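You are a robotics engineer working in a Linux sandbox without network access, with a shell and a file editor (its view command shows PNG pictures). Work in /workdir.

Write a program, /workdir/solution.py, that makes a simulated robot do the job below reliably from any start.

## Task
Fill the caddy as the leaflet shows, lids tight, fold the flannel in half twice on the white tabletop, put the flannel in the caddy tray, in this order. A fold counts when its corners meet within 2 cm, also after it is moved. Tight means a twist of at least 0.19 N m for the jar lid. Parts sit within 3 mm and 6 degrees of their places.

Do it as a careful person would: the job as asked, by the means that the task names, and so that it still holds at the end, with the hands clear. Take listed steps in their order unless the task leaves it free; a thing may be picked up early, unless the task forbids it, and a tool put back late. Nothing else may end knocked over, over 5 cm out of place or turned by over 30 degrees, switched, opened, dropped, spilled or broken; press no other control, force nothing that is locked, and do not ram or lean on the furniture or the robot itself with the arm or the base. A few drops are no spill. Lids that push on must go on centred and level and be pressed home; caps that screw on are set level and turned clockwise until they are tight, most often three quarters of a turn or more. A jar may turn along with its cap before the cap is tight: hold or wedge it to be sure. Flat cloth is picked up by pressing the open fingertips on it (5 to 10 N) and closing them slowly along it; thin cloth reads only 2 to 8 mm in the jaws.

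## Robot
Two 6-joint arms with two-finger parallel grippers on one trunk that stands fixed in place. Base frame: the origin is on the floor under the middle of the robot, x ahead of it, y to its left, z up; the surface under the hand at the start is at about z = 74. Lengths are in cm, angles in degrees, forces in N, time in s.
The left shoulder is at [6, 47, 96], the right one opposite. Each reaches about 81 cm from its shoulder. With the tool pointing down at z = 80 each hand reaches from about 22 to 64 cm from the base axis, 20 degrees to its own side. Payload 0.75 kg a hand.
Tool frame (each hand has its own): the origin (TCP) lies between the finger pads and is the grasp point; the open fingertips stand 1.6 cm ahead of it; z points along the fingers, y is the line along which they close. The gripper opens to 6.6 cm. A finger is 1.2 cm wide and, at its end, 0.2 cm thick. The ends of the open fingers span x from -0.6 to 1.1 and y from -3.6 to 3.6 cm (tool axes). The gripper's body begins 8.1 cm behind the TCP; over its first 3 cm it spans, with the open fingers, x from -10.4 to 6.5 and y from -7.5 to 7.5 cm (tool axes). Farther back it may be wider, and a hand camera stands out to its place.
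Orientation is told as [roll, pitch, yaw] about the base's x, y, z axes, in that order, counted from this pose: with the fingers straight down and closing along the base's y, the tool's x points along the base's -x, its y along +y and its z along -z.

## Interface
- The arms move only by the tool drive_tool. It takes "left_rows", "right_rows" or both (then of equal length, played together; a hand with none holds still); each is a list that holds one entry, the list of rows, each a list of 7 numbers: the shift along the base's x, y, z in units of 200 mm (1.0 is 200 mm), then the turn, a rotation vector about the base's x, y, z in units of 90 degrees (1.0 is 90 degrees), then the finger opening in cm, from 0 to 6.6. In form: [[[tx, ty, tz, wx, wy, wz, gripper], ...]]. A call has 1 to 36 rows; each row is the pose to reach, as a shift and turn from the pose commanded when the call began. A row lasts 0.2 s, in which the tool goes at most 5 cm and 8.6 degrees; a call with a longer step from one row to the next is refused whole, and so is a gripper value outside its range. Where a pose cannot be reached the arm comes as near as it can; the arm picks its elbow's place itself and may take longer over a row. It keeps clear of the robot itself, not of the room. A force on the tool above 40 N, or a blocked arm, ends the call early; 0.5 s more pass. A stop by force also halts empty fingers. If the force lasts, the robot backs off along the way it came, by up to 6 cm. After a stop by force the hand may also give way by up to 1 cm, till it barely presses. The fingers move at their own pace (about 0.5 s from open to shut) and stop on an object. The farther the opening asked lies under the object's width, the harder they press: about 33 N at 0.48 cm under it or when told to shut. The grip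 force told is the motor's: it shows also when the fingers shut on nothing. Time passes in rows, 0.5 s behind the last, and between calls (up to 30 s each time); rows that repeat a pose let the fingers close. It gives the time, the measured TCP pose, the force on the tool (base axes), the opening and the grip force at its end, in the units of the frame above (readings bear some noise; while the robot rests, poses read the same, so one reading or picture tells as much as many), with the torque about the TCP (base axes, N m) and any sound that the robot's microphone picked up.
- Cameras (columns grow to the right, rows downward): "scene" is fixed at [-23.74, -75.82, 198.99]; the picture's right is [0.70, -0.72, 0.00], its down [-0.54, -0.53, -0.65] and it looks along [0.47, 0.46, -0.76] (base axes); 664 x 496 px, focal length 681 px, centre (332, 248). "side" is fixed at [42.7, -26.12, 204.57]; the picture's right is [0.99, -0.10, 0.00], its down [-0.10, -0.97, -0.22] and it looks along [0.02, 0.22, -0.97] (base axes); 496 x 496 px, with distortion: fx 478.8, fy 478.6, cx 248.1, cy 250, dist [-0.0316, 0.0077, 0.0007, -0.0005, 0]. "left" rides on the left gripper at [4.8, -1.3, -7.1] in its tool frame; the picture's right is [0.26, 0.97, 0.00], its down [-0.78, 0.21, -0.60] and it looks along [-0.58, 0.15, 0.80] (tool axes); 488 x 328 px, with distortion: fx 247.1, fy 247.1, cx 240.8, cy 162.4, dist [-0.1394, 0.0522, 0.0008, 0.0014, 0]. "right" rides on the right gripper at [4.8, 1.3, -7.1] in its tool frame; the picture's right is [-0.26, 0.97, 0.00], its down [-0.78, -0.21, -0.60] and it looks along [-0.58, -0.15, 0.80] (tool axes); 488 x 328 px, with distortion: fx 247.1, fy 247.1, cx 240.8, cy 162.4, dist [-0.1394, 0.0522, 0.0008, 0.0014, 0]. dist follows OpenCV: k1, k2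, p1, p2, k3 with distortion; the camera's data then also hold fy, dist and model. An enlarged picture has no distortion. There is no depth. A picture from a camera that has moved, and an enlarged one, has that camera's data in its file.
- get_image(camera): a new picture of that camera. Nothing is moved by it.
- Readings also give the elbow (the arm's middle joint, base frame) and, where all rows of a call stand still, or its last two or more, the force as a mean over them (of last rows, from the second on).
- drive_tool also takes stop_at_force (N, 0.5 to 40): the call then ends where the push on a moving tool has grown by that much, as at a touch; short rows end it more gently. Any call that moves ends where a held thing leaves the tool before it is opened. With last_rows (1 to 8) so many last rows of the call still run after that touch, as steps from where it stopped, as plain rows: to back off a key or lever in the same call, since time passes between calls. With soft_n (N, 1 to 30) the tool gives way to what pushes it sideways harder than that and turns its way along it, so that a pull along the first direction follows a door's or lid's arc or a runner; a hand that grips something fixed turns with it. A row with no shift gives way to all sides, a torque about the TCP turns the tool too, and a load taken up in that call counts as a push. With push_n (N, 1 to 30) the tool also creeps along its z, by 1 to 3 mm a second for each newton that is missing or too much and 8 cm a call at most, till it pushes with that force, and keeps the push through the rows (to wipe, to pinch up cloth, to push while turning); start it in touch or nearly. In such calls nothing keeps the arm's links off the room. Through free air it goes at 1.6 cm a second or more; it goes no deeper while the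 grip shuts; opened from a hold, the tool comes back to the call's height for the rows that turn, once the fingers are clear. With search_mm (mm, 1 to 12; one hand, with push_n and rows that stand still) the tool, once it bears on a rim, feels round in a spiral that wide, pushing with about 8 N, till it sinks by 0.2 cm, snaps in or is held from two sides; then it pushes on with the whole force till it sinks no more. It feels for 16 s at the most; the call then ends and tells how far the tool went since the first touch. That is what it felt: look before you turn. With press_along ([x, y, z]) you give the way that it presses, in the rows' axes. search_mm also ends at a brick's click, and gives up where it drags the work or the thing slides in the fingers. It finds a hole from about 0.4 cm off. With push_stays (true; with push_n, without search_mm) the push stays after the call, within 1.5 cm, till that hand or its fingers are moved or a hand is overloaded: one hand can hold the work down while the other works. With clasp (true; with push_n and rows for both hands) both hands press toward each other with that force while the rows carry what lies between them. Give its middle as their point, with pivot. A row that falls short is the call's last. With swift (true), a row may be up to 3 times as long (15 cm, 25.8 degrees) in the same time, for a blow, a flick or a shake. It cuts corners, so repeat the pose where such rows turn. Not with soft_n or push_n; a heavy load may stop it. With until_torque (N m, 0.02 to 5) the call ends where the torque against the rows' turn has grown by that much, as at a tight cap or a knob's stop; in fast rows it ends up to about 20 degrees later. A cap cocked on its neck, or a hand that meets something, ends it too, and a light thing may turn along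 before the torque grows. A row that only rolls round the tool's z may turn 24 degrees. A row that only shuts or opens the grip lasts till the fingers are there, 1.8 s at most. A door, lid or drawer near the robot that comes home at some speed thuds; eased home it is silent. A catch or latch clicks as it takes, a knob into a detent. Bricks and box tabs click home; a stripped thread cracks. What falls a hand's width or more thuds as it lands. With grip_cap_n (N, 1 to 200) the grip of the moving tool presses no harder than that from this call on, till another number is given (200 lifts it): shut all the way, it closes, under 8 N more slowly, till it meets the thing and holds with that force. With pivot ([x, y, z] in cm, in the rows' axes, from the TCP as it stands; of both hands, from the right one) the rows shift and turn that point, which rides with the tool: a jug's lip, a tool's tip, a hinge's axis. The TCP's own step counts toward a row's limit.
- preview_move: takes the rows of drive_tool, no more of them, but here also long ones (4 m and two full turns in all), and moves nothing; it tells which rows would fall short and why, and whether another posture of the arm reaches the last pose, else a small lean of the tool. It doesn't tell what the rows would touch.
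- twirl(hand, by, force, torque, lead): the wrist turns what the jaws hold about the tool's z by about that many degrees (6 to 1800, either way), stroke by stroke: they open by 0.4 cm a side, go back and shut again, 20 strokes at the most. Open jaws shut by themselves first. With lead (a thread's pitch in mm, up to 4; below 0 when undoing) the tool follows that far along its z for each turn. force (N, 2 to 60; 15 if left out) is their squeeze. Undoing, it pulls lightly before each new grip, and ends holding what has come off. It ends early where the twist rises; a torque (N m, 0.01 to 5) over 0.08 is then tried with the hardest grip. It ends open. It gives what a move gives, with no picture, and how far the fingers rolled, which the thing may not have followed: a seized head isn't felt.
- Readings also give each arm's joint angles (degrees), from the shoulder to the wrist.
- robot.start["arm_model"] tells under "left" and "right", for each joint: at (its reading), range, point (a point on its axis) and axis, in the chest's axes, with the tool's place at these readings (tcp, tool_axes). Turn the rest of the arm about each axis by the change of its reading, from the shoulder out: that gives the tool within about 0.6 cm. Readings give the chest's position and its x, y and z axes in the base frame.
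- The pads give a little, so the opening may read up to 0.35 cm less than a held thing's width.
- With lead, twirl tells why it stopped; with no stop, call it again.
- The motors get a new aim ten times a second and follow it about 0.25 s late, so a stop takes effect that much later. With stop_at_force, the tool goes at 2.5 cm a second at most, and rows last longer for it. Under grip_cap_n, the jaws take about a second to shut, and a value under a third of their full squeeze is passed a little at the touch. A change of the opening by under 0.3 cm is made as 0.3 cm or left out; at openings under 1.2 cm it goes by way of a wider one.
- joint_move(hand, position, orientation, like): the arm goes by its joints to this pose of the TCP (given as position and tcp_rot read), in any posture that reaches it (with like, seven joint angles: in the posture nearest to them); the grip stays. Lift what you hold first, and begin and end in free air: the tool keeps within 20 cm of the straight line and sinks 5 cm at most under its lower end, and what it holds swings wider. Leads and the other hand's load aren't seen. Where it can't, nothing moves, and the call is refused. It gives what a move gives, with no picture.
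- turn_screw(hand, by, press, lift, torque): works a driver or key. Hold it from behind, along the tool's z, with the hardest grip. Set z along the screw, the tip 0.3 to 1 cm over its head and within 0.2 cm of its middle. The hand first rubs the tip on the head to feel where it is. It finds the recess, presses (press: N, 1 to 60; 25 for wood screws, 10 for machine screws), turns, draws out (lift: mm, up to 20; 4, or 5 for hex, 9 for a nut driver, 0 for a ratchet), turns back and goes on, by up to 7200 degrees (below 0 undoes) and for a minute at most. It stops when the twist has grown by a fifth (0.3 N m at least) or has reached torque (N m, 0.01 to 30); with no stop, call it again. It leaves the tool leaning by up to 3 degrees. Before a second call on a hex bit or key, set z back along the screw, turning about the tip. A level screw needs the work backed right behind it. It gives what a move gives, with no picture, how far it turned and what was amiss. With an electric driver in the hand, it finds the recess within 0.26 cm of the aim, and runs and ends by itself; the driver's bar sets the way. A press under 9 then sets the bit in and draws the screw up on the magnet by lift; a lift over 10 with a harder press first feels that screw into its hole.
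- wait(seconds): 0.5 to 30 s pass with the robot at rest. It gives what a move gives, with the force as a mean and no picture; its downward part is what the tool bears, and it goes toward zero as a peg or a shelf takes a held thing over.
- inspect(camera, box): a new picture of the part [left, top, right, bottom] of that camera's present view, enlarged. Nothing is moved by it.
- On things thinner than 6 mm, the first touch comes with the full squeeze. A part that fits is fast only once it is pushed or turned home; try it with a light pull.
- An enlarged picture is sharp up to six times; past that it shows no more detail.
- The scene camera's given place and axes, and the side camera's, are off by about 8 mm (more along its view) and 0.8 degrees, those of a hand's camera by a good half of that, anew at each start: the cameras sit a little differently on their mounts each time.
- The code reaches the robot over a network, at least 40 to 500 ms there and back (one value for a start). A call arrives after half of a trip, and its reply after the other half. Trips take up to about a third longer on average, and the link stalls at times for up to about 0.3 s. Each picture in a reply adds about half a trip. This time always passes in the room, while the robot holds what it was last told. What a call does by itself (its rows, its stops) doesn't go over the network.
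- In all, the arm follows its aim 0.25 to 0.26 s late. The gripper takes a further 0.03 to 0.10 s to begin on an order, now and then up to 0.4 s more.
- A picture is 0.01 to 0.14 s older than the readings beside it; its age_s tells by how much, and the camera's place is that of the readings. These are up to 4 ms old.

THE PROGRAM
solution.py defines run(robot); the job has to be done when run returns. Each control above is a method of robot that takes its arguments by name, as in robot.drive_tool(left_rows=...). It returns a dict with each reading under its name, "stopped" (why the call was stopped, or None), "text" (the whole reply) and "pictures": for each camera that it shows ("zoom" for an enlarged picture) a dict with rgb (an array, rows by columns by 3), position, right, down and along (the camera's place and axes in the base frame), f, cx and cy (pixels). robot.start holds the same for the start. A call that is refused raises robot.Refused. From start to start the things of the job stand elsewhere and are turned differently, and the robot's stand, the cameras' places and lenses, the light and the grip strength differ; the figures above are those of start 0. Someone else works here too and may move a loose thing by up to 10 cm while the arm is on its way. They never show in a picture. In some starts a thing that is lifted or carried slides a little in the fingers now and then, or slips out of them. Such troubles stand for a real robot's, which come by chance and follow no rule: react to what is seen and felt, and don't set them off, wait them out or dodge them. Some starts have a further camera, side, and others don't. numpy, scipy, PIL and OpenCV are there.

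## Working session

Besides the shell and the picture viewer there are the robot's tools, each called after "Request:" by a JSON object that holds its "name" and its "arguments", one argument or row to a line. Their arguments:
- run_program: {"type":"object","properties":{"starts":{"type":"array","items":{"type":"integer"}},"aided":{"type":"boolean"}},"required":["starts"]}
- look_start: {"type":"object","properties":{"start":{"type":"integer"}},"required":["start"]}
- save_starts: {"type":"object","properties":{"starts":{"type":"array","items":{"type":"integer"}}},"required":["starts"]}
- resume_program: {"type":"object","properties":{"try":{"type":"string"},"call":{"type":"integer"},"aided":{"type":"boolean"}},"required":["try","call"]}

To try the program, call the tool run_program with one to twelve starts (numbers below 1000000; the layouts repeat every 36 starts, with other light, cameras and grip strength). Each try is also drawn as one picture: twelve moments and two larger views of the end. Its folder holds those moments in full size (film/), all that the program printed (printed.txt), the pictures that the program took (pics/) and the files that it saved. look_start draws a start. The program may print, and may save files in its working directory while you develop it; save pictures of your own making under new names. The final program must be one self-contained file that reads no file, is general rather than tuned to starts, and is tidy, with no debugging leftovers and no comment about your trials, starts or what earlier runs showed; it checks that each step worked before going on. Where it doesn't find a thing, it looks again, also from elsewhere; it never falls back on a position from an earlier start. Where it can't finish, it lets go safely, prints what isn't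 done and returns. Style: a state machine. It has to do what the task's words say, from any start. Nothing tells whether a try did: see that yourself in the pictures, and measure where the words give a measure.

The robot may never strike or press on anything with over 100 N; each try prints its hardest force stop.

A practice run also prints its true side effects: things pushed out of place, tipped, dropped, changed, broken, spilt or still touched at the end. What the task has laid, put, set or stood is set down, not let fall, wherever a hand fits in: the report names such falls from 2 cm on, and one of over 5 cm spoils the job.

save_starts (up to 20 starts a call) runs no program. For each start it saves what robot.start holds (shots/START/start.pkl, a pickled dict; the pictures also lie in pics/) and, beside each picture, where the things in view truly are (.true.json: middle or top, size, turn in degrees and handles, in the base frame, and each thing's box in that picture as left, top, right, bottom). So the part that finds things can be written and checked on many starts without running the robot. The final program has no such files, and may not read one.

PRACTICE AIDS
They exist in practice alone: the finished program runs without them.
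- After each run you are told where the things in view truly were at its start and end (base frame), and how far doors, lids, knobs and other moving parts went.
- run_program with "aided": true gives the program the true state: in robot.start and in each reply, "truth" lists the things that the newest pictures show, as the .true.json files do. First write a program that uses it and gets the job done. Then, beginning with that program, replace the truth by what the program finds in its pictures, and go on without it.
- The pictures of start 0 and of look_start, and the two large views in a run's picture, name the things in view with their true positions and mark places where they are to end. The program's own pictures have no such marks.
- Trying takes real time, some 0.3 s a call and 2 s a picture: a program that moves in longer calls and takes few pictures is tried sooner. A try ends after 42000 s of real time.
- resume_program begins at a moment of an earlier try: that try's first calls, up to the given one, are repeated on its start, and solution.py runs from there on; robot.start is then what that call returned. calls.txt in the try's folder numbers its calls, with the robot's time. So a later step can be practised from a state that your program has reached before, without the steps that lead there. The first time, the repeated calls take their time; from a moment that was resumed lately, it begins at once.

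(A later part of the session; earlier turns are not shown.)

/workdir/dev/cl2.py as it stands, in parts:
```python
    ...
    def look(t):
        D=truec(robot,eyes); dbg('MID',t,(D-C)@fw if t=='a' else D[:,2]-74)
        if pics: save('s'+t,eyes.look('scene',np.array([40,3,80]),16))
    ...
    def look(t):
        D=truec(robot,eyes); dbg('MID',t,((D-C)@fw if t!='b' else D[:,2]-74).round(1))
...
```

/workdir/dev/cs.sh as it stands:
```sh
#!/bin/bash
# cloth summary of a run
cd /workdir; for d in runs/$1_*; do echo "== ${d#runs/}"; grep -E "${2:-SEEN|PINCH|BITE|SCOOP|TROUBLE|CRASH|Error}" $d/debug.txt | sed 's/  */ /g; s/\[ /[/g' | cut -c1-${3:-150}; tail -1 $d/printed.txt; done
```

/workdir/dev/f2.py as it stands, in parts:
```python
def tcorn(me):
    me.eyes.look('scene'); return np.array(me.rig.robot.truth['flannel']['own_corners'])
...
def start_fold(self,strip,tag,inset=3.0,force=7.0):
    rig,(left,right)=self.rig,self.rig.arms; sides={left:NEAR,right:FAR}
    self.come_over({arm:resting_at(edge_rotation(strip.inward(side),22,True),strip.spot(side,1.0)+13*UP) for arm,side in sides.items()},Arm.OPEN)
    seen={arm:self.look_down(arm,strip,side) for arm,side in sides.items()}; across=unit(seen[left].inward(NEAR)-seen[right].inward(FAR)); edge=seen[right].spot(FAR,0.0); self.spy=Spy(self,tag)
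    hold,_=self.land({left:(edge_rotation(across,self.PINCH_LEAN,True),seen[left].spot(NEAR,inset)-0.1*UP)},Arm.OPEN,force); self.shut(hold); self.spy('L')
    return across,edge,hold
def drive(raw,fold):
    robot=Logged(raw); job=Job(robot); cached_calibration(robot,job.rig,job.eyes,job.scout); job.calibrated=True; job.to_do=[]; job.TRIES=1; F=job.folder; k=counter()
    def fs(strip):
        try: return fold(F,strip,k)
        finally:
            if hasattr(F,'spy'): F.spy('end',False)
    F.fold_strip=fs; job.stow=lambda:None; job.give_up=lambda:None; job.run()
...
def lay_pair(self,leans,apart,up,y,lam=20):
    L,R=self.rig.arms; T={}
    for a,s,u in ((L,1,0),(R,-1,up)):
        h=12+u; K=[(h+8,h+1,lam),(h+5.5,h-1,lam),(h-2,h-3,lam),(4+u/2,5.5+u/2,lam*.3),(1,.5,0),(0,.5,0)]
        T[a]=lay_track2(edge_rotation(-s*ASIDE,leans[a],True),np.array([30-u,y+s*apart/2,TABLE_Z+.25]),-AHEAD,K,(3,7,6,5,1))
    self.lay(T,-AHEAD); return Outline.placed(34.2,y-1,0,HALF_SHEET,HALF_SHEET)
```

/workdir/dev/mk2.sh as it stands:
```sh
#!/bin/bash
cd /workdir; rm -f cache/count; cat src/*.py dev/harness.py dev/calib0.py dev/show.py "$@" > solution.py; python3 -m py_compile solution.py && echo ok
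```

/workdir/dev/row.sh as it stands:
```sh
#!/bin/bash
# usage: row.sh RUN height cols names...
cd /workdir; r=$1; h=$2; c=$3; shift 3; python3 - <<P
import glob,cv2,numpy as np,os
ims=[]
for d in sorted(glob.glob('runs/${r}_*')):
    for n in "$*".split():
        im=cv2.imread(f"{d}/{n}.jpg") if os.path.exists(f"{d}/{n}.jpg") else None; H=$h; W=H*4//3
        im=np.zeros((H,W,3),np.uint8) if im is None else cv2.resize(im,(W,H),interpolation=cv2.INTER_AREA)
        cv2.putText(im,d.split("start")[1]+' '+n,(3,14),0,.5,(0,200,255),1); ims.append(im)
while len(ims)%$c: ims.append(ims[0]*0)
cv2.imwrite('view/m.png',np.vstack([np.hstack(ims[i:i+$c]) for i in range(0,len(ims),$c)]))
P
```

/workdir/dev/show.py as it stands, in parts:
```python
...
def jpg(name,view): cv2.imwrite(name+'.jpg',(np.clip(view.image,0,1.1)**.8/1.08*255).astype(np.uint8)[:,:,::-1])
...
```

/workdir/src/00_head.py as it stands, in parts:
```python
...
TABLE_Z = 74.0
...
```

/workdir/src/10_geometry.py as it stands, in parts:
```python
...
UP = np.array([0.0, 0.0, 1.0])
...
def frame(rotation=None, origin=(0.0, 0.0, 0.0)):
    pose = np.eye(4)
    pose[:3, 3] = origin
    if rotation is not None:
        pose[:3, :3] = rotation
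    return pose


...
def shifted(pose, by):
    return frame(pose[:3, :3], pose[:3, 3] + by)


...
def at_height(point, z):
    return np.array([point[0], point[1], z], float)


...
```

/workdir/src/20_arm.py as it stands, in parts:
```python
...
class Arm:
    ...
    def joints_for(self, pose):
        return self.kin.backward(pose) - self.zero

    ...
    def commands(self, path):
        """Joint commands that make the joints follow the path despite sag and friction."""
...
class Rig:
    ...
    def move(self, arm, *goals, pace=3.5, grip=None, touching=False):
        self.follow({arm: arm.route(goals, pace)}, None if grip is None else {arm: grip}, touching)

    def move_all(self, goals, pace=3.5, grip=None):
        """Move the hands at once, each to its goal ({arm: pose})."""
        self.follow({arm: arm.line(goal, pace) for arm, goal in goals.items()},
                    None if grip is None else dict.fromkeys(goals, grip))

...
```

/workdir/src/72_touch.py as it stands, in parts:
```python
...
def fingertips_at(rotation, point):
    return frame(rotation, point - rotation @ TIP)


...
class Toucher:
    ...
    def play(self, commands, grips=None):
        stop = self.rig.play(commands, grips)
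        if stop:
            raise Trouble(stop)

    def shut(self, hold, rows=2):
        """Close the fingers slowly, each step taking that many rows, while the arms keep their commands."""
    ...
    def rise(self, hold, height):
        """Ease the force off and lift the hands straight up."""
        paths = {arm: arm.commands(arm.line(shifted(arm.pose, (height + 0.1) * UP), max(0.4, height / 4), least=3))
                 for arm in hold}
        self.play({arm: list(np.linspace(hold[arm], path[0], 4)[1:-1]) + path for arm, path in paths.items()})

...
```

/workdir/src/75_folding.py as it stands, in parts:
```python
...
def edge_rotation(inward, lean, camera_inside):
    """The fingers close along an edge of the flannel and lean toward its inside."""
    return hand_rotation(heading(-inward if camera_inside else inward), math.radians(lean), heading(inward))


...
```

Request:
{"name": "run_program", "arguments": {
  "starts": [33,105,141,177,213,249],
  "aided": true
}}

```text
start 33: the program ran to its end; ended at 193 s after 92 calls; force stops 0; side effects: none; picture: runs/087_start33/film.png
truly, at the start (base frame, cm): caddy middle [46.9, -31.0, 75.5], turned 70.0 degrees; soaking jar middle [32.6, 28.0, 76.8], turned -9.0 degrees; ring sieve middle [32.9, 40.0, 76.3], turned 20.0 degrees; silver wash bottle middle [48.6, 54.4, 78.5], turned 135.0 degrees; eye loupe middle [44.2, 34.2, 76.2], turned -122.0 degrees; ring brush middle [26.3, 32.2, 78.5], turned -59.0 degrees; jar lid middle [54.0, 41.6, 74.7], turned 42.0 degrees; bottle cap middle [50.0, 23.3, 75.0], turned -127.0 degrees; flannel middle [47.0, 6.3, 74.2], its own corners [[30.8, 19.1, 74.1], [33.7, -9.3, 74.3], [63.2, -6.6, 74.1], [60.5, 21.9, 74.1]], 97% lying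 open; white tabletop top [56.2, 7.5, 74.0], turned -90.0 degrees; caddy tray top [42.6, -29.5, 74.8], turned 70.0 degrees
truly, at the end (base frame, cm): caddy middle [46.9, -31.0, 75.5], turned 70.0 degrees; soaking jar middle [32.6, 28.0, 76.8], turned -9.0 degrees; ring sieve middle [32.9, 40.0, 76.3], turned 20.0 degrees; silver wash bottle middle [48.6, 54.4, 78.5], turned 135.0 degrees; eye loupe middle [44.2, 34.2, 76.2], turned -122.0 degrees; ring brush middle [26.3, 32.2, 78.5], turned -59.0 degrees; jar lid middle [54.0, 41.6, 74.7], turned 42.0 degrees; bottle cap middle [50.0, 23.3, 75.0], turned -127.0 degrees; flannel middle [34.6, 3.0, 74.4], its own corners [[41.7, -4.0, 74.4], [41.7, -3.7, 74.2], [41.1, -4.1, 74.1], [41.7, -4.3, 74.5]], 25% lying open; white tabletop top [56.2, 7.5, 74.0], turned -90.0 degrees; caddy tray top [42.6, -29.5, 74.8], turned 70.0 degrees

start 105: the program ran to its end; ended at 201 s after 93 calls; force stops 0; side effects: none; picture: runs/087_start105/film.png
truly, at the start (base frame, cm): caddy middle [46.9, -31.1, 75.5], turned 70.0 degrees; soaking jar middle [32.6, 27.9, 76.8], turned -9.0 degrees; ring sieve middle [32.9, 40.0, 76.3], turned 20.0 degrees; silver wash bottle middle [48.6, 54.3, 78.5], turned 135.0 degrees; eye loupe middle [44.2, 34.2, 76.2], turned -122.0 degrees; ring brush middle [26.3, 32.2, 78.5], turned -59.0 degrees; jar lid middle [54.0, 41.6, 74.7], turned 42.0 degrees; bottle cap middle [50.0, 23.3, 75.0], turned -127.0 degrees; flannel middle [47.0, 6.3, 74.2], its own corners [[30.8, 19.1, 74.1], [33.6, -9.3, 74.3], [63.2, -6.6, 74.1], [60.5, 21.9, 74.1]], 97% lying open; white tabletop top [56.2, 7.5, 74.0], turned -90.0 degrees; caddy tray top [42.6, -29.5, 74.8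], turned 70.0 degrees
truly, at the end (base frame, cm): caddy middle [46.9, -31.1, 75.5], turned 70.0 degrees; soaking jar middle [32.6, 27.9, 76.8], turned -9.0 degrees; ring sieve middle [32.9, 40.0, 76.3], turned 20.0 degrees; silver wash bottle middle [48.6, 54.3, 78.5], turned 135.0 degrees; eye loupe middle [44.2, 34.2, 76.2], turned -122.0 degrees; ring brush middle [26.3, 32.2, 78.5], turned -59.0 degrees; jar lid middle [54.0, 41.6, 74.7], turned 42.0 degrees; bottle cap middle [50.0, 23.3, 75.0], turned -127.0 degrees; flannel middle [34.8, 2.7, 74.5], its own corners [[41.1, -5.0, 74.1], [43.9, -2.1, 74.8], [41.9, -3.6, 74.1], [41.3, -5.3, 74.2]], 28% lying open; white tabletop top [56.2, 7.5, 74.0], turned -90.0 degrees; caddy tray top [42.6, -29.5, 74.8], turned 70.0 degrees

start 141: the program ran to its end; ended at 232 s after 110 calls; force stops 0; side effects: none; picture: runs/087_start141/film.png
truly, at the start (base frame, cm): caddy middle [46.9, -31.1, 75.5], turned 70.0 degrees; soaking jar middle [32.6, 27.9, 76.8], turned -9.0 degrees; ring sieve middle [32.9, 40.0, 76.3], turned 20.0 degrees; silver wash bottle middle [48.6, 54.3, 78.5], turned 135.0 degrees; eye loupe middle [44.2, 34.2, 76.2], turned -122.0 degrees; ring brush middle [26.3, 32.2, 78.5], turned -59.0 degrees; jar lid middle [54.0, 41.6, 74.7], turned 42.0 degrees; bottle cap middle [50.0, 23.3, 75.0], turned -127.0 degrees; flannel middle [47.0, 6.3, 74.2], its own corners [[30.8, 19.1, 74.1], [33.6, -9.3, 74.3], [63.2, -6.6, 74.1], [60.5, 21.9, 74.1]], 97% lying open; white tabletop top [56.2, 7.5, 74.0], turned -90.0 degrees; caddy tray top [42.6, -29.5, 74.8], turned 70.0 degrees
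truly, at the end (base frame, cm): caddy middle [46.9, -31.1, 75.5], turned 70.0 degrees; soaking jar middle [32.6, 27.9, 76.8], turned -9.0 degrees; ring sieve middle [32.9, 40.0, 76.3], turned 20.0 degrees; silver wash bottle middle [48.6, 54.3, 78.5], turned 135.0 degrees; eye loupe middle [44.2, 34.2, 76.2], turned -122.0 degrees; ring brush middle [26.3, 32.2, 78.5], turned -59.0 degrees; jar lid middle [54.0, 41.6, 74.7], turned 42.0 degrees; bottle cap middle [50.0, 23.3, 75.0], turned -127.0 degrees; flannel middle [34.6, 3.4, 74.5], its own corners [[42.8, -3.0, 74.3], [42.5, -2.9, 74.1], [40.0, -4.5, 74.1], [40.7, -4.2, 74.6]], 27% lying open; white tabletop top [56.2, 7.5, 74.0], turned -90.0 degrees; caddy tray top [42.6, -29.5, 74.8], turned 70.0 degrees

start 177: the program ran to its end; ended at 221 s after 112 calls; force stops 0; side effects: none; picture: runs/087_start177/film.png
truly, at the start (base frame, cm): caddy middle [46.9, -31.1, 75.5], turned 70.0 degrees; soaking jar middle [32.6, 27.9, 76.8], turned -9.0 degrees; ring sieve middle [32.9, 40.0, 76.3], turned 20.0 degrees; silver wash bottle middle [48.6, 54.3, 78.5], turned 135.0 degrees; eye loupe middle [44.2, 34.2, 76.2], turned -122.0 degrees; ring brush middle [26.3, 32.2, 78.5], turned -59.0 degrees; jar lid middle [54.0, 41.6, 74.7], turned 42.0 degrees; bottle cap middle [50.0, 23.3, 75.0], turned -127.0 degrees; flannel middle [47.0, 6.3, 74.2], its own corners [[30.8, 19.1, 74.1], [33.6, -9.3, 74.3], [63.2, -6.6, 74.1], [60.5, 21.9, 74.1]], 97% lying open; white tabletop top [56.2, 7.5, 74.0], turned -90.0 degrees; caddy tray top [42.6, -29.5, 74.8], turned 70.0 degrees
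truly, at the end (base frame, cm): caddy middle [46.9, -31.1, 75.5], turned 70.0 degrees; soaking jar middle [32.6, 27.9, 76.8], turned -9.0 degrees; ring sieve middle [32.9, 40.0, 76.3], turned 20.0 degrees; silver wash bottle middle [48.6, 54.3, 78.5], turned 135.0 degrees; eye loupe middle [44.2, 34.2, 76.2], turned -122.0 degrees; ring brush middle [26.3, 32.2, 78.5], turned -59.0 degrees; jar lid middle [54.0, 41.6, 74.7], turned 42.0 degrees; bottle cap middle [50.0, 23.3, 75.0], turned -127.0 degrees; flannel middle [34.6, 3.6, 74.5], its own corners [[42.9, -2.4, 74.2], [42.8, -2.0, 74.1], [40.5, -4.1, 74.1], [41.6, -3.9, 74.3]], 26% lying open; white tabletop top [56.2, 7.5, 74.0], turned -90.0 degrees; caddy tray top [42.6, -29.5, 74.8], turned 70.0 degrees

start 213: the program ran to its end; ended at 235 s after 112 calls; force stops 0; side effects: none; picture: runs/087_start213/film.png
truly, at the start (base frame, cm): caddy middle [46.9, -31.0, 75.5], turned 70.0 degrees; soaking jar middle [32.6, 28.0, 76.8], turned -9.0 degrees; ring sieve middle [32.9, 40.0, 76.3], turned 20.0 degrees; silver wash bottle middle [48.6, 54.4, 78.5], turned 135.0 degrees; eye loupe middle [44.2, 34.2, 76.2], turned -122.0 degrees; ring brush middle [26.3, 32.2, 78.5], turned -59.0 degrees; jar lid middle [54.0, 41.6, 74.7], turned 42.0 degrees; bottle cap middle [50.0, 23.3, 75.0], turned -127.0 degrees; flannel middle [47.0, 6.3, 74.2], its own corners [[30.8, 19.1, 74.1], [33.7, -9.3, 74.3], [63.2, -6.6, 74.1], [60.5, 21.9, 74.1]], 97% lying open; white tabletop top [56.2, 7.5, 74.0], turned -90.0 degrees; caddy tray top [42.6, -29.5, 74.8], turned 70.0 degrees
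truly, at the end (base frame, cm): caddy middle [46.9, -31.0, 75.5], turned 70.0 degrees; soaking jar middle [32.6, 28.0, 76.8], turned -9.0 degrees; ring sieve middle [32.9, 40.0, 76.3], turned 20.0 degrees; silver wash bottle middle [48.6, 54.4, 78.5], turned 135.0 degrees; eye loupe middle [44.2, 34.2, 76.2], turned -122.0 degrees; ring brush middle [26.3, 32.2, 78.5], turned -59.0 degrees; jar lid middle [54.0, 41.6, 74.7], turned 42.0 degrees; bottle cap middle [50.0, 23.3, 75.0], turned -127.0 degrees; flannel middle [34.4, 2.7, 74.4], its own corners [[42.1, -3.6, 74.3], [41.0, -4.8, 74.3], [40.3, -5.2, 74.1], [42.1, -3.6, 74.5]], 27% lying open; white tabletop top [56.2, 7.5, 74.0], turned -90.0 degrees; caddy tray top [42.6, -29.5, 74.8], turned 70.0 degrees

start 249: the program ran to its end; ended at 225 s after 116 calls; force stops 0; side effects: none; picture: runs/087_start249/film.png
truly, at the start (base frame, cm): caddy middle [46.9, -31.0, 75.5], turned 70.0 degrees; soaking jar middle [32.6, 28.0, 76.8], turned -9.0 degrees; ring sieve middle [32.9, 40.0, 76.3], turned 20.0 degrees; silver wash bottle middle [48.6, 54.4, 78.5], turned 135.0 degrees; eye loupe middle [44.2, 34.2, 76.2], turned -122.0 degrees; ring brush middle [26.3, 32.2, 78.5], turned -59.0 degrees; jar lid middle [54.0, 41.6, 74.7], turned 42.0 degrees; bottle cap middle [50.0, 23.3, 75.0], turned -127.0 degrees; flannel middle [47.0, 6.3, 74.2], its own corners [[30.8, 19.1, 74.1], [33.7, -9.3, 74.3], [63.2, -6.6, 74.1], [60.5, 21.9, 74.1]], 97% lying open; white tabletop top [56.2, 7.5, 74.0], turned -90.0 degrees; caddy tray top [42.6, -29.5, 74.8], turned 70.0 degrees
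truly, at the end (base frame, cm): caddy middle [46.9, -31.0, 75.5], turned 70.0 degrees; soaking jar middle [32.6, 28.0, 76.8], turned -9.0 degrees; ring sieve middle [32.9, 40.0, 76.3], turned 20.0 degrees; silver wash bottle middle [48.6, 54.4, 78.5], turned 135.0 degrees; eye loupe middle [44.2, 34.2, 76.2], turned -122.0 degrees; ring brush middle [26.3, 32.2, 78.5], turned -59.0 degrees; jar lid middle [54.0, 41.6, 74.7], turned 42.0 degrees; bottle cap middle [50.0, 23.3, 75.0], turned -127.0 degrees; flannel middle [34.6, 4.0, 74.4], its own corners [[42.5, -2.8, 74.3], [42.6, -1.5, 74.1], [40.5, -3.2, 74.1], [41.9, -3.2, 74.4]], 25% lying open; white tabletop top [56.2, 7.5, 74.0], turned -90.0 degrees; caddy tray top [42.6, -29.5, 74.8], turned 70.0 degrees
```

```bash
cd /workdir && dev/cs.sh 087 'F2|TROUBLE|CRASH' 460; dev/row.sh 087 200 4 c1 c2 c3 c4
```

```text
== 087_start105
F2 H7.5 t0 z4.5 d 0.20 | L 0.39/6.61 u[1.0 0.8 -0.7 -0.8] at 0.5 | T 0.39/6.61 u[5.4 5.2 -4.2 -4.4] | b 0.39/0.42 u[6.3 5.9 -7.7 -7.7] | corner 6.4 -15.2 r16.5 slope 22 along 8.0 up -1.9 | hang 0.39/0.42 z[-0.5 -1.9 1.4 1.2] y[0.6 1.7 -1.4 -0.9] | c 10.8 -12.4 | END 4.17 x[-0.1 1.9 -0.8 -0.9] y[0.4 1.9 -1.3 -1.0 ]
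== 087_start141
F2 H7.5 t0 z4.5 d 0.10 | L 0.33/6.60 u[0.5 0.5 -0.5 -0.7] at 0.2 | T 0.33/6.60 u[3.7 3.6 -3.6 -3.7] | b 0.33/0.31 u[5.4 4.5 -5.3 -5.2] | corner 5.5 -15.3 r16.2 slope 25 along 8.0 up 0.3 | hang 0.33/0.31 z[1.2 -0.9 0.8 -1.2] y[-1.0 -0.1 -0.1 1.2] | c 10.7 -11.6 | END 3.18 x[-1.5 1.0 -0.8 1.3] y[-0.8 0.8 -0.5 0.7]
== 087_start177
F2 H9.5 t10 z5.0 d 0.20 | L 0.38/6.59 u[0.5 0.6 -0.5 -0.6] at -0.2 | T 0.34/6.59 u[5.8 6.0 -4.9 -5.1] | b 0.34/0.36 u[6.5 6.6 -6.3 -6.2] | corner 4.2 -15.7 r16.2 slope 30 along 8.5 up -1.0 | hang 0.34/0.36 z[0.8 -1.1 0.9 -0.8] y[-0.9 1.2 -1.0 0.6] | c 10.8 -12.2 | END 3.11 x[-1.4 0.9 -0.3 1.0 ] y[-1.0 1.1 -0.8 0.7]
== 087_start213
F2 H9.5 t10 z5.0 d 0.15 | L 0.38/6.55 u[1.0 1.0 -0.2 -0.2] at 0.2 | T 0.36/6.55 u[5.6 5.8 -4.9 -4.9] | b 0.36/0.38 u[7.3 7.5 -6.8 -6.8] | corner 5.2 -15.7 r16.5 slope 27 along 8.3 up -1.4 | hang 0.36/0.38 z[0.7 0.1 -0.2 -0.6] y[-1.0 -0.5 0.8 0.8] | c 11.3 -11.7 | END 2.44 x[-1.1 -0.4 0.7 0.7] y[-0.9 -0.5 0.7 0.7]
== 087_start249
F2 H7.5 t12 z3.0 d 0.25 | L 0.35/6.54 u[0.5 0.7 -0.3 -0.3] at 0.2 | T 0.35/6.54 u[3.9 4.1 -3.5 -3.5] | b 0.35/0.39 u[6.6 5.6 -5.4 -5.1] | corner 4.4 -15.5 r16.1 slope 29 along 8.4 up -1.1 | hang 0.35/0.39 z[0.7 -0.9 0.6 -0.3] y[-0.1 0.8 -0.6 -0.1] | c 11.1 -11.7 | END 2.70 x[-1.4 0.7 0.0 0.6] y[-0.5 1.2 -0.5 -0.1]
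== 087_start33
F2 H7.5 t12 z3.0 d 0.15 | L 0.36/6.59 u[0.8 1.0 -0.4 -0.6] at 0.3 | T 0.36/6.59 u[3.9 4.1 -3.4 -3.6] | b 0.36/0.36 u[6.3 6.9 -6.1 -6.2] | corner 5.8 -15.5 r16.5 slope 25 along 8.5 up -1.8 | hang 0.36/0.36 z[0.2 -0.2 0.2 -0.1] y[-0.1 0.3 -0.3 0.0 ] | c 11.6 -11.9 | END 0.75 x[-0.4 0.2 0.2 0.2] y[-0.1 0.3 -0.3 0.0 ]
```

View /workdir/view/m.png

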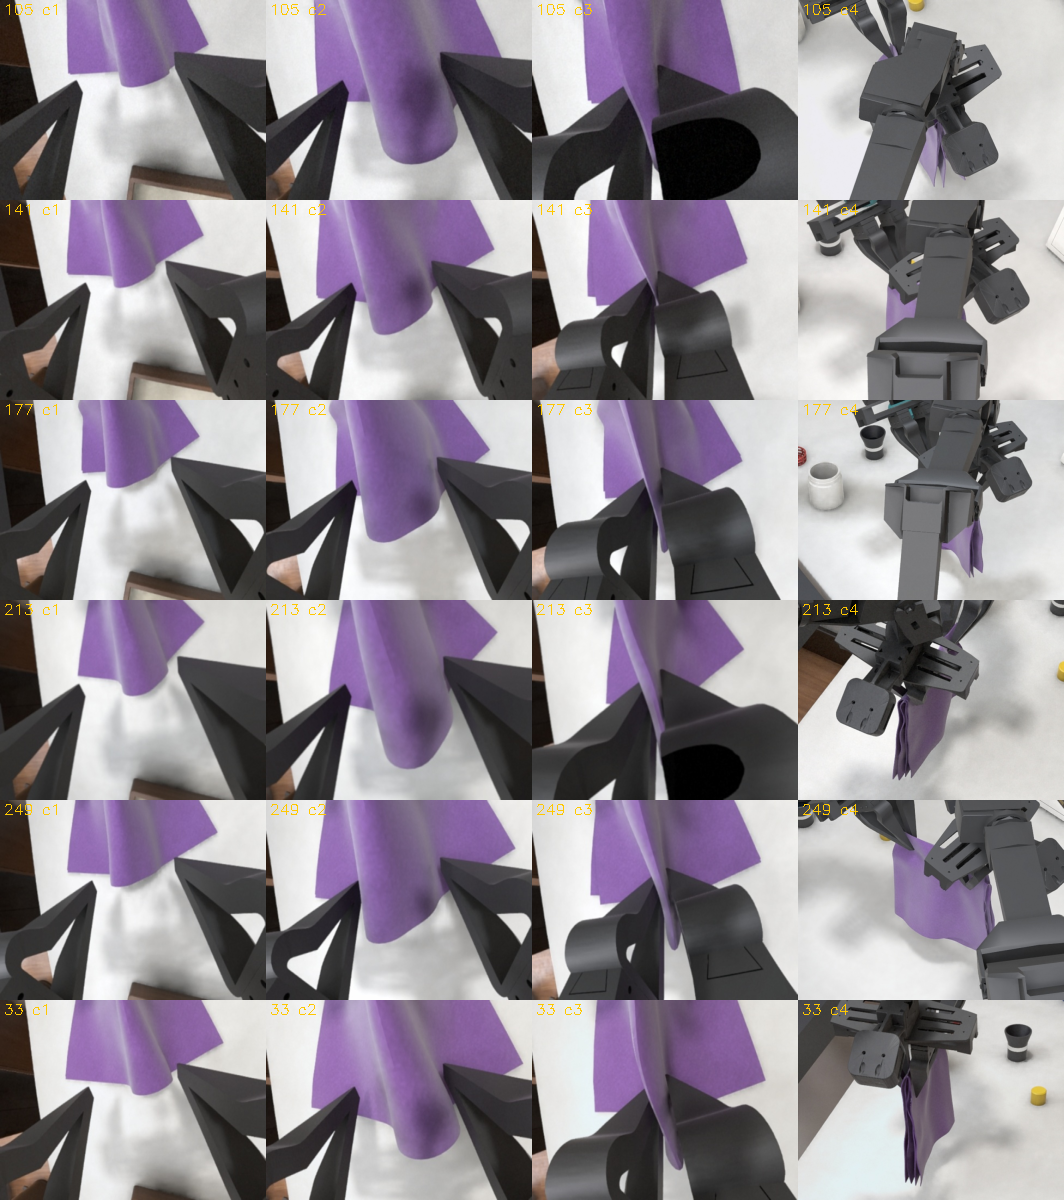

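```bash
cd /workdir
cat >> dev/f2.py <<'E'
def finish_tent(self,across,H,ll,lr):
    rig,(L,R)=self.rig,self.rig.arms
    rig.move_all({a:shifted(a.pose,(17.5-H)*UP) for a in (L,R)},1.2)
    def plane(v): return v@across,v[2]
    c=tcorn(self).mean(0); uc,zc=plane(c-L.tip); uR,zR=plane(R.tip-L.tip); s=math.atan2(-zc,uc)-math.pi/4
    along,up=uR*math.cos(s)-zR*math.sin(s),uR*math.sin(s)+zR*math.cos(s); sd=math.degrees(s)
    self.spy.log.append('slope %.0f along %.1f up %.1f'%(sd,along,up))
    leans={L:min((ll+sd+28)/2,36),R:max(lr-sd,10)}; mid=at_height((L.tip+R.tip)/2,TABLE_Z+16)
    rig.move_all({a:fingertips_at(edge_rotation(g*across,leans[a],True),mid-g*along/2*across+u*UP) for a,g,u in ((L,1,0),(R,-1,up))},1.2)
    self.spy('hang',False)
    return lay_pair(self,leans,along+.1,up,mid[1]+1.5)
E
cat > dev/exp68.py <<'E'
def tent(self,strip,k):
    rig,(L,R)=self.rig,self.rig.arms; H=7.5; lr=40
    tilt,K=((12,[(7.5,4.8,6.6),(7.2,2.2,.9)]),(0,[(4.6,7.2,6.6),(4.6,6.2,.9),(7.6,2.8,.9)]),(0,[(4.6,7.2,6.6),(4.6,6.2,.9),(7.6,2.8,.9)]))[k%3]
    across,edge,hold=start_fold(self,strip,'v%d'%(k%3),3.0,7); foot=edge+((L.tip-edge)@across)*across; p=at_height(L.tip,TABLE_Z); ll=28-tilt
    self.rise(hold,.5); rig.move(L,fingertips_at(edge_rotation(across,ll,True),p+H*UP),pace=.8); self.spy('T',False)
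    def at(d,z): return fingertips_at(edge_rotation(-across,lr,True),foot+d*across+z*UP)
    goal=at(*K[0][:2]); rig.move(R,goal@frame(None,-6*UP),pace=1.5); rig.move(R,goal,pace=.7); jpg('c1',self.eyes.look('right'))
    for i,(a,b) in enumerate(zip(K,K[1:])):
        S=np.linspace(a,b,17)[1:]; self.play({R:R.commands([R.joints_for(at(d,z)) for d,z,w in S])},{R:S[:,2]}); jpg('c%d'%(2+i),self.eyes.look('right'))
    self.shut({R:R.q+R.lag},1); self.spy('b',False); jpg('c4',self.eyes.look('right'))
    return finish_tent(self,across,H,ll,lr)
def main(raw): drive(raw,tent)
E
dev/mk2.sh dev/f2.py dev/exp68.py
```

```text
ok
```

Request:
{"name": "run_program", "arguments": {
  "starts": [33,105,141,177,213,249],
  "aided": true
}}

```text
start 33: the program ran to its end; ended at 194 s after 92 calls; force stops 0; side effects: none; picture: runs/088_start33/film.png
truly, at the start (base frame, cm): caddy middle [46.9, -31.0, 75.5], turned 70.0 degrees; soaking jar middle [32.6, 28.0, 76.8], turned -9.0 degrees; ring sieve middle [32.9, 40.0, 76.3], turned 20.0 degrees; silver wash bottle middle [48.6, 54.4, 78.5], turned 135.0 degrees; eye loupe middle [44.2, 34.2, 76.2], turned -122.0 degrees; ring brush middle [26.3, 32.2, 78.5], turned -59.0 degrees; jar lid middle [54.0, 41.6, 74.7], turned 42.0 degrees; bottle cap middle [50.0, 23.3, 75.0], turned -127.0 degrees; flannel middle [47.0, 6.3, 74.2], its own corners [[30.8, 19.1, 74.1], [33.7, -9.3, 74.3], [63.2, -6.6, 74.1], [60.5, 21.9, 74.1]], 97% lying open; white tabletop top [56.2, 7.5, 74.0], turned -90.0 degrees; caddy tray top [42.6, -29.5, 74.8], turned 70.0 degrees
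truly, at the end (base frame, cm): caddy middle [46.9, -31.0, 75.5], turned 70.0 degrees; soaking jar middle [32.6, 28.0, 76.8], turned -9.0 degrees; ring sieve middle [32.9, 40.0, 76.3], turned 20.0 degrees; silver wash bottle middle [48.6, 54.4, 78.5], turned 135.0 degrees; eye loupe middle [44.2, 34.2, 76.2], turned -122.0 degrees; ring brush middle [26.3, 32.2, 78.5], turned -59.0 degrees; jar lid middle [54.0, 41.6, 74.7], turned 42.0 degrees; bottle cap middle [50.0, 23.3, 75.0], turned -127.0 degrees; flannel middle [34.5, 3.4, 74.4], its own corners [[42.0, -3.4, 74.4], [41.5, -3.5, 74.2], [40.6, -4.0, 74.1], [41.7, -3.6, 74.5]], 25% lying open; white tabletop top [56.2, 7.5, 74.0], turned -90.0 degrees; caddy tray top [42.6, -29.5, 74.8], turned 70.0 degrees

start 105: the program ran to its end; ended at 189 s after 90 calls; force stops 0; side effects: none; picture: runs/088_start105/film.png
truly, at the start (base frame, cm): caddy middle [46.9, -31.1, 75.5], turned 70.0 degrees; soaking jar middle [32.6, 27.9, 76.8], turned -9.0 degrees; ring sieve middle [32.9, 40.0, 76.3], turned 20.0 degrees; silver wash bottle middle [48.6, 54.3, 78.5], turned 135.0 degrees; eye loupe middle [44.2, 34.2, 76.2], turned -122.0 degrees; ring brush middle [26.3, 32.2, 78.5], turned -59.0 degrees; jar lid middle [54.0, 41.6, 74.7], turned 42.0 degrees; bottle cap middle [50.0, 23.3, 75.0], turned -127.0 degrees; flannel middle [47.0, 6.3, 74.2], its own corners [[30.8, 19.1, 74.1], [33.6, -9.3, 74.3], [63.2, -6.6, 74.1], [60.5, 21.9, 74.1]], 97% lying open; white tabletop top [56.2, 7.5, 74.0], turned -90.0 degrees; caddy tray top [42.6, -29.5, 74.8], turned 70.0 degrees
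truly, at the end (base frame, cm): caddy middle [46.9, -31.1, 75.5], turned 70.0 degrees; soaking jar middle [32.6, 27.9, 76.8], turned -9.0 degrees; ring sieve middle [32.9, 40.0, 76.3], turned 20.0 degrees; silver wash bottle middle [48.6, 54.3, 78.5], turned 135.0 degrees; eye loupe middle [44.2, 34.2, 76.2], turned -122.0 degrees; ring brush middle [26.3, 32.2, 78.5], turned -59.0 degrees; jar lid middle [54.0, 41.6, 74.7], turned 42.0 degrees; bottle cap middle [50.0, 23.3, 75.0], turned -127.0 degrees; flannel middle [34.7, 3.5, 74.4], its own corners [[41.9, -4.0, 74.3], [42.0, -2.8, 74.2], [41.4, -3.2, 74.1], [41.8, -4.0, 74.5]], 26% lying open; white tabletop top [56.2, 7.5, 74.0], turned -90.0 degrees; caddy tray top [42.6, -29.5, 74.8], turned 70.0 degrees

start 141: the program ran to its end; ended at 216 s after 96 calls; force stops 0; side effects: none; picture: runs/088_start141/film.png
truly, at the start (base frame, cm): caddy middle [46.9, -31.1, 75.5], turned 70.0 degrees; soaking jar middle [32.6, 27.9, 76.8], turned -9.0 degrees; ring sieve middle [32.9, 40.0, 76.3], turned 20.0 degrees; silver wash bottle middle [48.6, 54.3, 78.5], turned 135.0 degrees; eye loupe middle [44.2, 34.2, 76.2], turned -122.0 degrees; ring brush middle [26.3, 32.2, 78.5], turned -59.0 degrees; jar lid middle [54.0, 41.6, 74.7], turned 42.0 degrees; bottle cap middle [50.0, 23.3, 75.0], turned -127.0 degrees; flannel middle [47.0, 6.3, 74.2], its own corners [[30.8, 19.1, 74.1], [33.6, -9.3, 74.3], [63.2, -6.6, 74.1], [60.5, 21.9, 74.1]], 97% lying open; white tabletop top [56.2, 7.5, 74.0], turned -90.0 degrees; caddy tray top [42.6, -29.5, 74.8], turned 70.0 degrees
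truly, at the end (base frame, cm): caddy middle [46.9, -31.1, 75.5], turned 70.0 degrees; soaking jar middle [32.6, 27.9, 76.8], turned -9.0 degrees; ring sieve middle [32.9, 40.0, 76.3], turned 20.0 degrees; silver wash bottle middle [48.6, 54.3, 78.5], turned 135.0 degrees; eye loupe middle [44.2, 34.2, 76.2], turned -122.0 degrees; ring brush middle [26.3, 32.2, 78.5], turned -59.0 degrees; jar lid middle [54.0, 41.6, 74.7], turned 42.0 degrees; bottle cap middle [50.0, 23.3, 75.0], turned -127.0 degrees; flannel middle [34.2, 3.1, 74.4], its own corners [[41.3, -4.2, 74.2], [40.8, -4.2, 74.1], [39.7, -4.6, 74.1], [41.2, -4.3, 74.4]], 26% lying open; white tabletop top [56.2, 7.5, 74.0], turned -90.0 degrees; caddy tray top [42.6, -29.5, 74.8], turned 70.0 degrees

start 177: the program ran to its end; ended at 209 s after 110 calls; force stops 0; side effects: none; picture: runs/088_start177/film.png
truly, at the start (base frame, cm): caddy middle [46.9, -31.1, 75.5], turned 70.0 degrees; soaking jar middle [32.6, 27.9, 76.8], turned -9.0 degrees; ring sieve middle [32.9, 40.0, 76.3], turned 20.0 degrees; silver wash bottle middle [48.6, 54.3, 78.5], turned 135.0 degrees; eye loupe middle [44.2, 34.2, 76.2], turned -122.0 degrees; ring brush middle [26.3, 32.2, 78.5], turned -59.0 degrees; jar lid middle [54.0, 41.6, 74.7], turned 42.0 degrees; bottle cap middle [50.0, 23.3, 75.0], turned -127.0 degrees; flannel middle [47.0, 6.3, 74.2], its own corners [[30.8, 19.1, 74.1], [33.6, -9.3, 74.3], [63.2, -6.6, 74.1], [60.5, 21.9, 74.1]], 97% lying open; white tabletop top [56.2, 7.5, 74.0], turned -90.0 degrees; caddy tray top [42.6, -29.5, 74.8], turned 70.0 degrees
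truly, at the end (base frame, cm): caddy middle [46.9, -31.1, 75.5], turned 70.0 degrees; soaking jar middle [32.6, 27.9, 76.8], turned -9.0 degrees; ring sieve middle [32.9, 40.0, 76.3], turned 20.0 degrees; silver wash bottle middle [48.6, 54.3, 78.5], turned 135.0 degrees; eye loupe middle [44.2, 34.2, 76.2], turned -122.0 degrees; ring brush middle [26.3, 32.2, 78.5], turned -59.0 degrees; jar lid middle [54.0, 41.6, 74.7], turned 42.0 degrees; bottle cap middle [50.0, 23.3, 75.0], turned -127.0 degrees; flannel middle [34.5, 3.9, 74.4], its own corners [[42.3, -2.6, 74.3], [42.0, -2.8, 74.1], [40.6, -3.4, 74.1], [41.9, -2.9, 74.5]], 25% lying open; white tabletop top [56.2, 7.5, 74.0], turned -90.0 degrees; caddy tray top [42.6, -29.5, 74.8], turned 70.0 degrees

start 213: the program ran to its end; ended at 230 s after 110 calls; force stops 0; side effects: none; picture: runs/088_start213/film.png
truly, at the start (base frame, cm): caddy middle [46.9, -31.0, 75.5], turned 70.0 degrees; soaking jar middle [32.6, 28.0, 76.8], turned -9.0 degrees; ring sieve middle [32.9, 40.0, 76.3], turned 20.0 degrees; silver wash bottle middle [48.6, 54.4, 78.5], turned 135.0 degrees; eye loupe middle [44.2, 34.2, 76.2], turned -122.0 degrees; ring brush middle [26.3, 32.2, 78.5], turned -59.0 degrees; jar lid middle [54.0, 41.6, 74.7], turned 42.0 degrees; bottle cap middle [50.0, 23.3, 75.0], turned -127.0 degrees; flannel middle [47.0, 6.3, 74.2], its own corners [[30.8, 19.1, 74.1], [33.7, -9.3, 74.3], [63.2, -6.6, 74.1], [60.5, 21.9, 74.1]], 97% lying open; white tabletop top [56.2, 7.5, 74.0], turned -90.0 degrees; caddy tray top [42.6, -29.5, 74.8], turned 70.0 degrees
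truly, at the end (base frame, cm): caddy middle [46.9, -31.0, 75.5], turned 70.0 degrees; soaking jar middle [32.6, 28.0, 76.8], turned -9.0 degrees; ring sieve middle [32.9, 40.0, 76.3], turned 20.0 degrees; silver wash bottle middle [48.6, 54.4, 78.5], turned 135.0 degrees; eye loupe middle [44.2, 34.2, 76.2], turned -122.0 degrees; ring brush middle [26.3, 32.2, 78.5], turned -59.0 degrees; jar lid middle [54.0, 41.6, 74.7], turned 42.0 degrees; bottle cap middle [50.0, 23.3, 75.0], turned -127.0 degrees; flannel middle [34.4, 3.2, 74.4], its own corners [[42.1, -2.8, 74.3], [40.8, -5.1, 74.3], [39.8, -5.1, 74.1], [41.8, -3.0, 74.5]], 27% lying open; white tabletop top [56.2, 7.5, 74.0], turned -90.0 degrees; caddy tray top [42.6, -29.5, 74.8], turned 70.0 degrees

start 249: the program ran to its end; ended at 229 s after 116 calls; force stops 0; side effects: none; picture: runs/088_start249/film.png
truly, at the start (base frame, cm): caddy middle [46.9, -31.0, 75.5], turned 70.0 degrees; soaking jar middle [32.6, 28.0, 76.8], turned -9.0 degrees; ring sieve middle [32.9, 40.0, 76.3], turned 20.0 degrees; silver wash bottle middle [48.6, 54.4, 78.5], turned 135.0 degrees; eye loupe middle [44.2, 34.2, 76.2], turned -122.0 degrees; ring brush middle [26.3, 32.2, 78.5], turned -59.0 degrees; jar lid middle [54.0, 41.6, 74.7], turned 42.0 degrees; bottle cap middle [50.0, 23.3, 75.0], turned -127.0 degrees; flannel middle [47.0, 6.3, 74.2], its own corners [[30.8, 19.1, 74.1], [33.7, -9.3, 74.3], [63.2, -6.6, 74.1], [60.5, 21.9, 74.1]], 97% lying open; white tabletop top [56.2, 7.5, 74.0], turned -90.0 degrees; caddy tray top [42.6, -29.5, 74.8], turned 70.0 degrees
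truly, at the end (base frame, cm): caddy middle [46.9, -31.0, 75.5], turned 70.0 degrees; soaking jar middle [32.6, 28.0, 76.8], turned -9.0 degrees; ring sieve middle [32.9, 40.0, 76.3], turned 20.0 degrees; silver wash bottle middle [48.6, 54.4, 78.5], turned 135.0 degrees; eye loupe middle [44.2, 34.2, 76.2], turned -122.0 degrees; ring brush middle [26.3, 32.2, 78.5], turned -59.0 degrees; jar lid middle [54.0, 41.6, 74.7], turned 42.0 degrees; bottle cap middle [50.0, 23.3, 75.0], turned -127.0 degrees; flannel middle [34.5, 3.6, 74.4], its own corners [[42.0, -3.4, 74.2], [41.8, -2.8, 74.1], [40.3, -3.7, 74.1], [41.7, -3.6, 74.3]], 26% lying open; white tabletop top [56.2, 7.5, 74.0], turned -90.0 degrees; caddy tray top [42.6, -29.5, 74.8], turned 70.0 degrees
```

```bash
cd /workdir && dev/cs.sh 088 'F2|TROUBLE|CRASH' 460; dev/row.sh 088 170 4 c1 c2 c3 c4
```

```text
== 088_start105
F2 v0 d 0.20 | L 0.34/6.58 u[0.9 1.0 -0.4 -0.4] at 0.4 | T 0.34/6.58 u[3.6 3.7 -3.4 -3.4] | b 0.34/0.31 u[4.7 4.9 -5.6 -5.5] | slope 31 along 8.4 up -1.7 | hang 0.34/0.31 z[-0.2 -0.5 0.5 0.3] y[0.5 0.5 -0.5 -0.5] | END 1.25 x[-0.4 0.2 0.0 0.1] y[0.3 0.7 -0.5 -0.5]
== 088_start141
F2 v1 d 0.15 | L 0.37/6.60 u[0.8 0.8 -0.3 -0.4] at 0.2 | T 0.37/6.60 u[4.0 4.1 -3.5 -3.6] | b 0.37/0.35 u[6.4 6.5 -6.2 -6.0 ] | slope 21 along 8.6 up -2.0 | hang 0.37/0.35 z[0.3 -0.3 0.3 -0.4] y[-0.3 0.1 0.1 0.2] | END 1.65 x[-1.0 0.0 0.5 0.5] y[-0.3 0.1 0.0 0.1]
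== 088_start177
F2 v0 d 0.30 | L 0.34/6.59 u[0.3 0.4 -0.6 -0.6] at -0.1 | T 0.32/6.59 u[3.2 3.2 -3.5 -3.5] | b 0.32/0.34 u[4.5 4.6 -4.6 -4.5] | slope 34 along 8.6 up -1.0 | hang 0.32/0.34 z[0.5 -0.5 0.2 -0.4] y[-0.2 -0.2 0.2 0.1] | END 1.89 x[-1.1 0.3 0.2 0.6] y[-0.5 0.1 0.0 0.3]
== 088_start213
F2 v1 d 0.05 | L 0.29/6.60 u[0.5 0.5 -0.3 -0.2] at 0.4 | T 0.29/6.60 u[3.0 2.9 -2.3 -2.3] | b 0.29/0.34 u[5.1 4.9 -4.6 -5.0 ] | slope 33 along 8.8 up -0.9 | hang 0.29/0.34 z[0.6 -0.1 0.2 -0.7] y[-0.9 -0.8 0.7 1.1] | END 3.26 x[-1.3 -0.3 0.7 1.0 ] y[-1.1 -1.1 1.0 1.2]
== 088_start249
F2 v2 d 0.25 | L 0.39/6.59 u[0.6 0.8 -0.5 -0.4] at -0.1 | T 0.37/6.59 u[3.9 4.0 -3.8 -3.8] | b 0.37/0.34 u[6.2 6.7 -6.1 -5.9] | slope 27 along 8.8 up -1.9 | hang 0.37/0.34 z[0.6 -0.6 0.5 -0.4] y[-0.5 0.8 -0.2 0.1] | END 1.75 x[-1.2 0.3 0.2 0.5] y[-0.3 0.6 -0.2 -0.0 ]
== 088_start33
F2 v2 d 0.15 | L 0.42/6.59 u[0.5 0.6 -0.6 -0.6] at -0.1 | T 0.42/6.59 u[3.5 3.7 -4.0 -4.0 ] | b 0.42/0.32 u[6.3 6.6 -5.8 -5.8] | slope 21 along 9.0 up -2.0 | hang 0.42/0.32 z[0.5 -0.2 0.2 -0.5] y[-0.4 0.2 0.1 0.1] | END 1.55 x[-0.9 0.0 0.2 0.5] y[-0.4 0.1 0.0 0.2]
```

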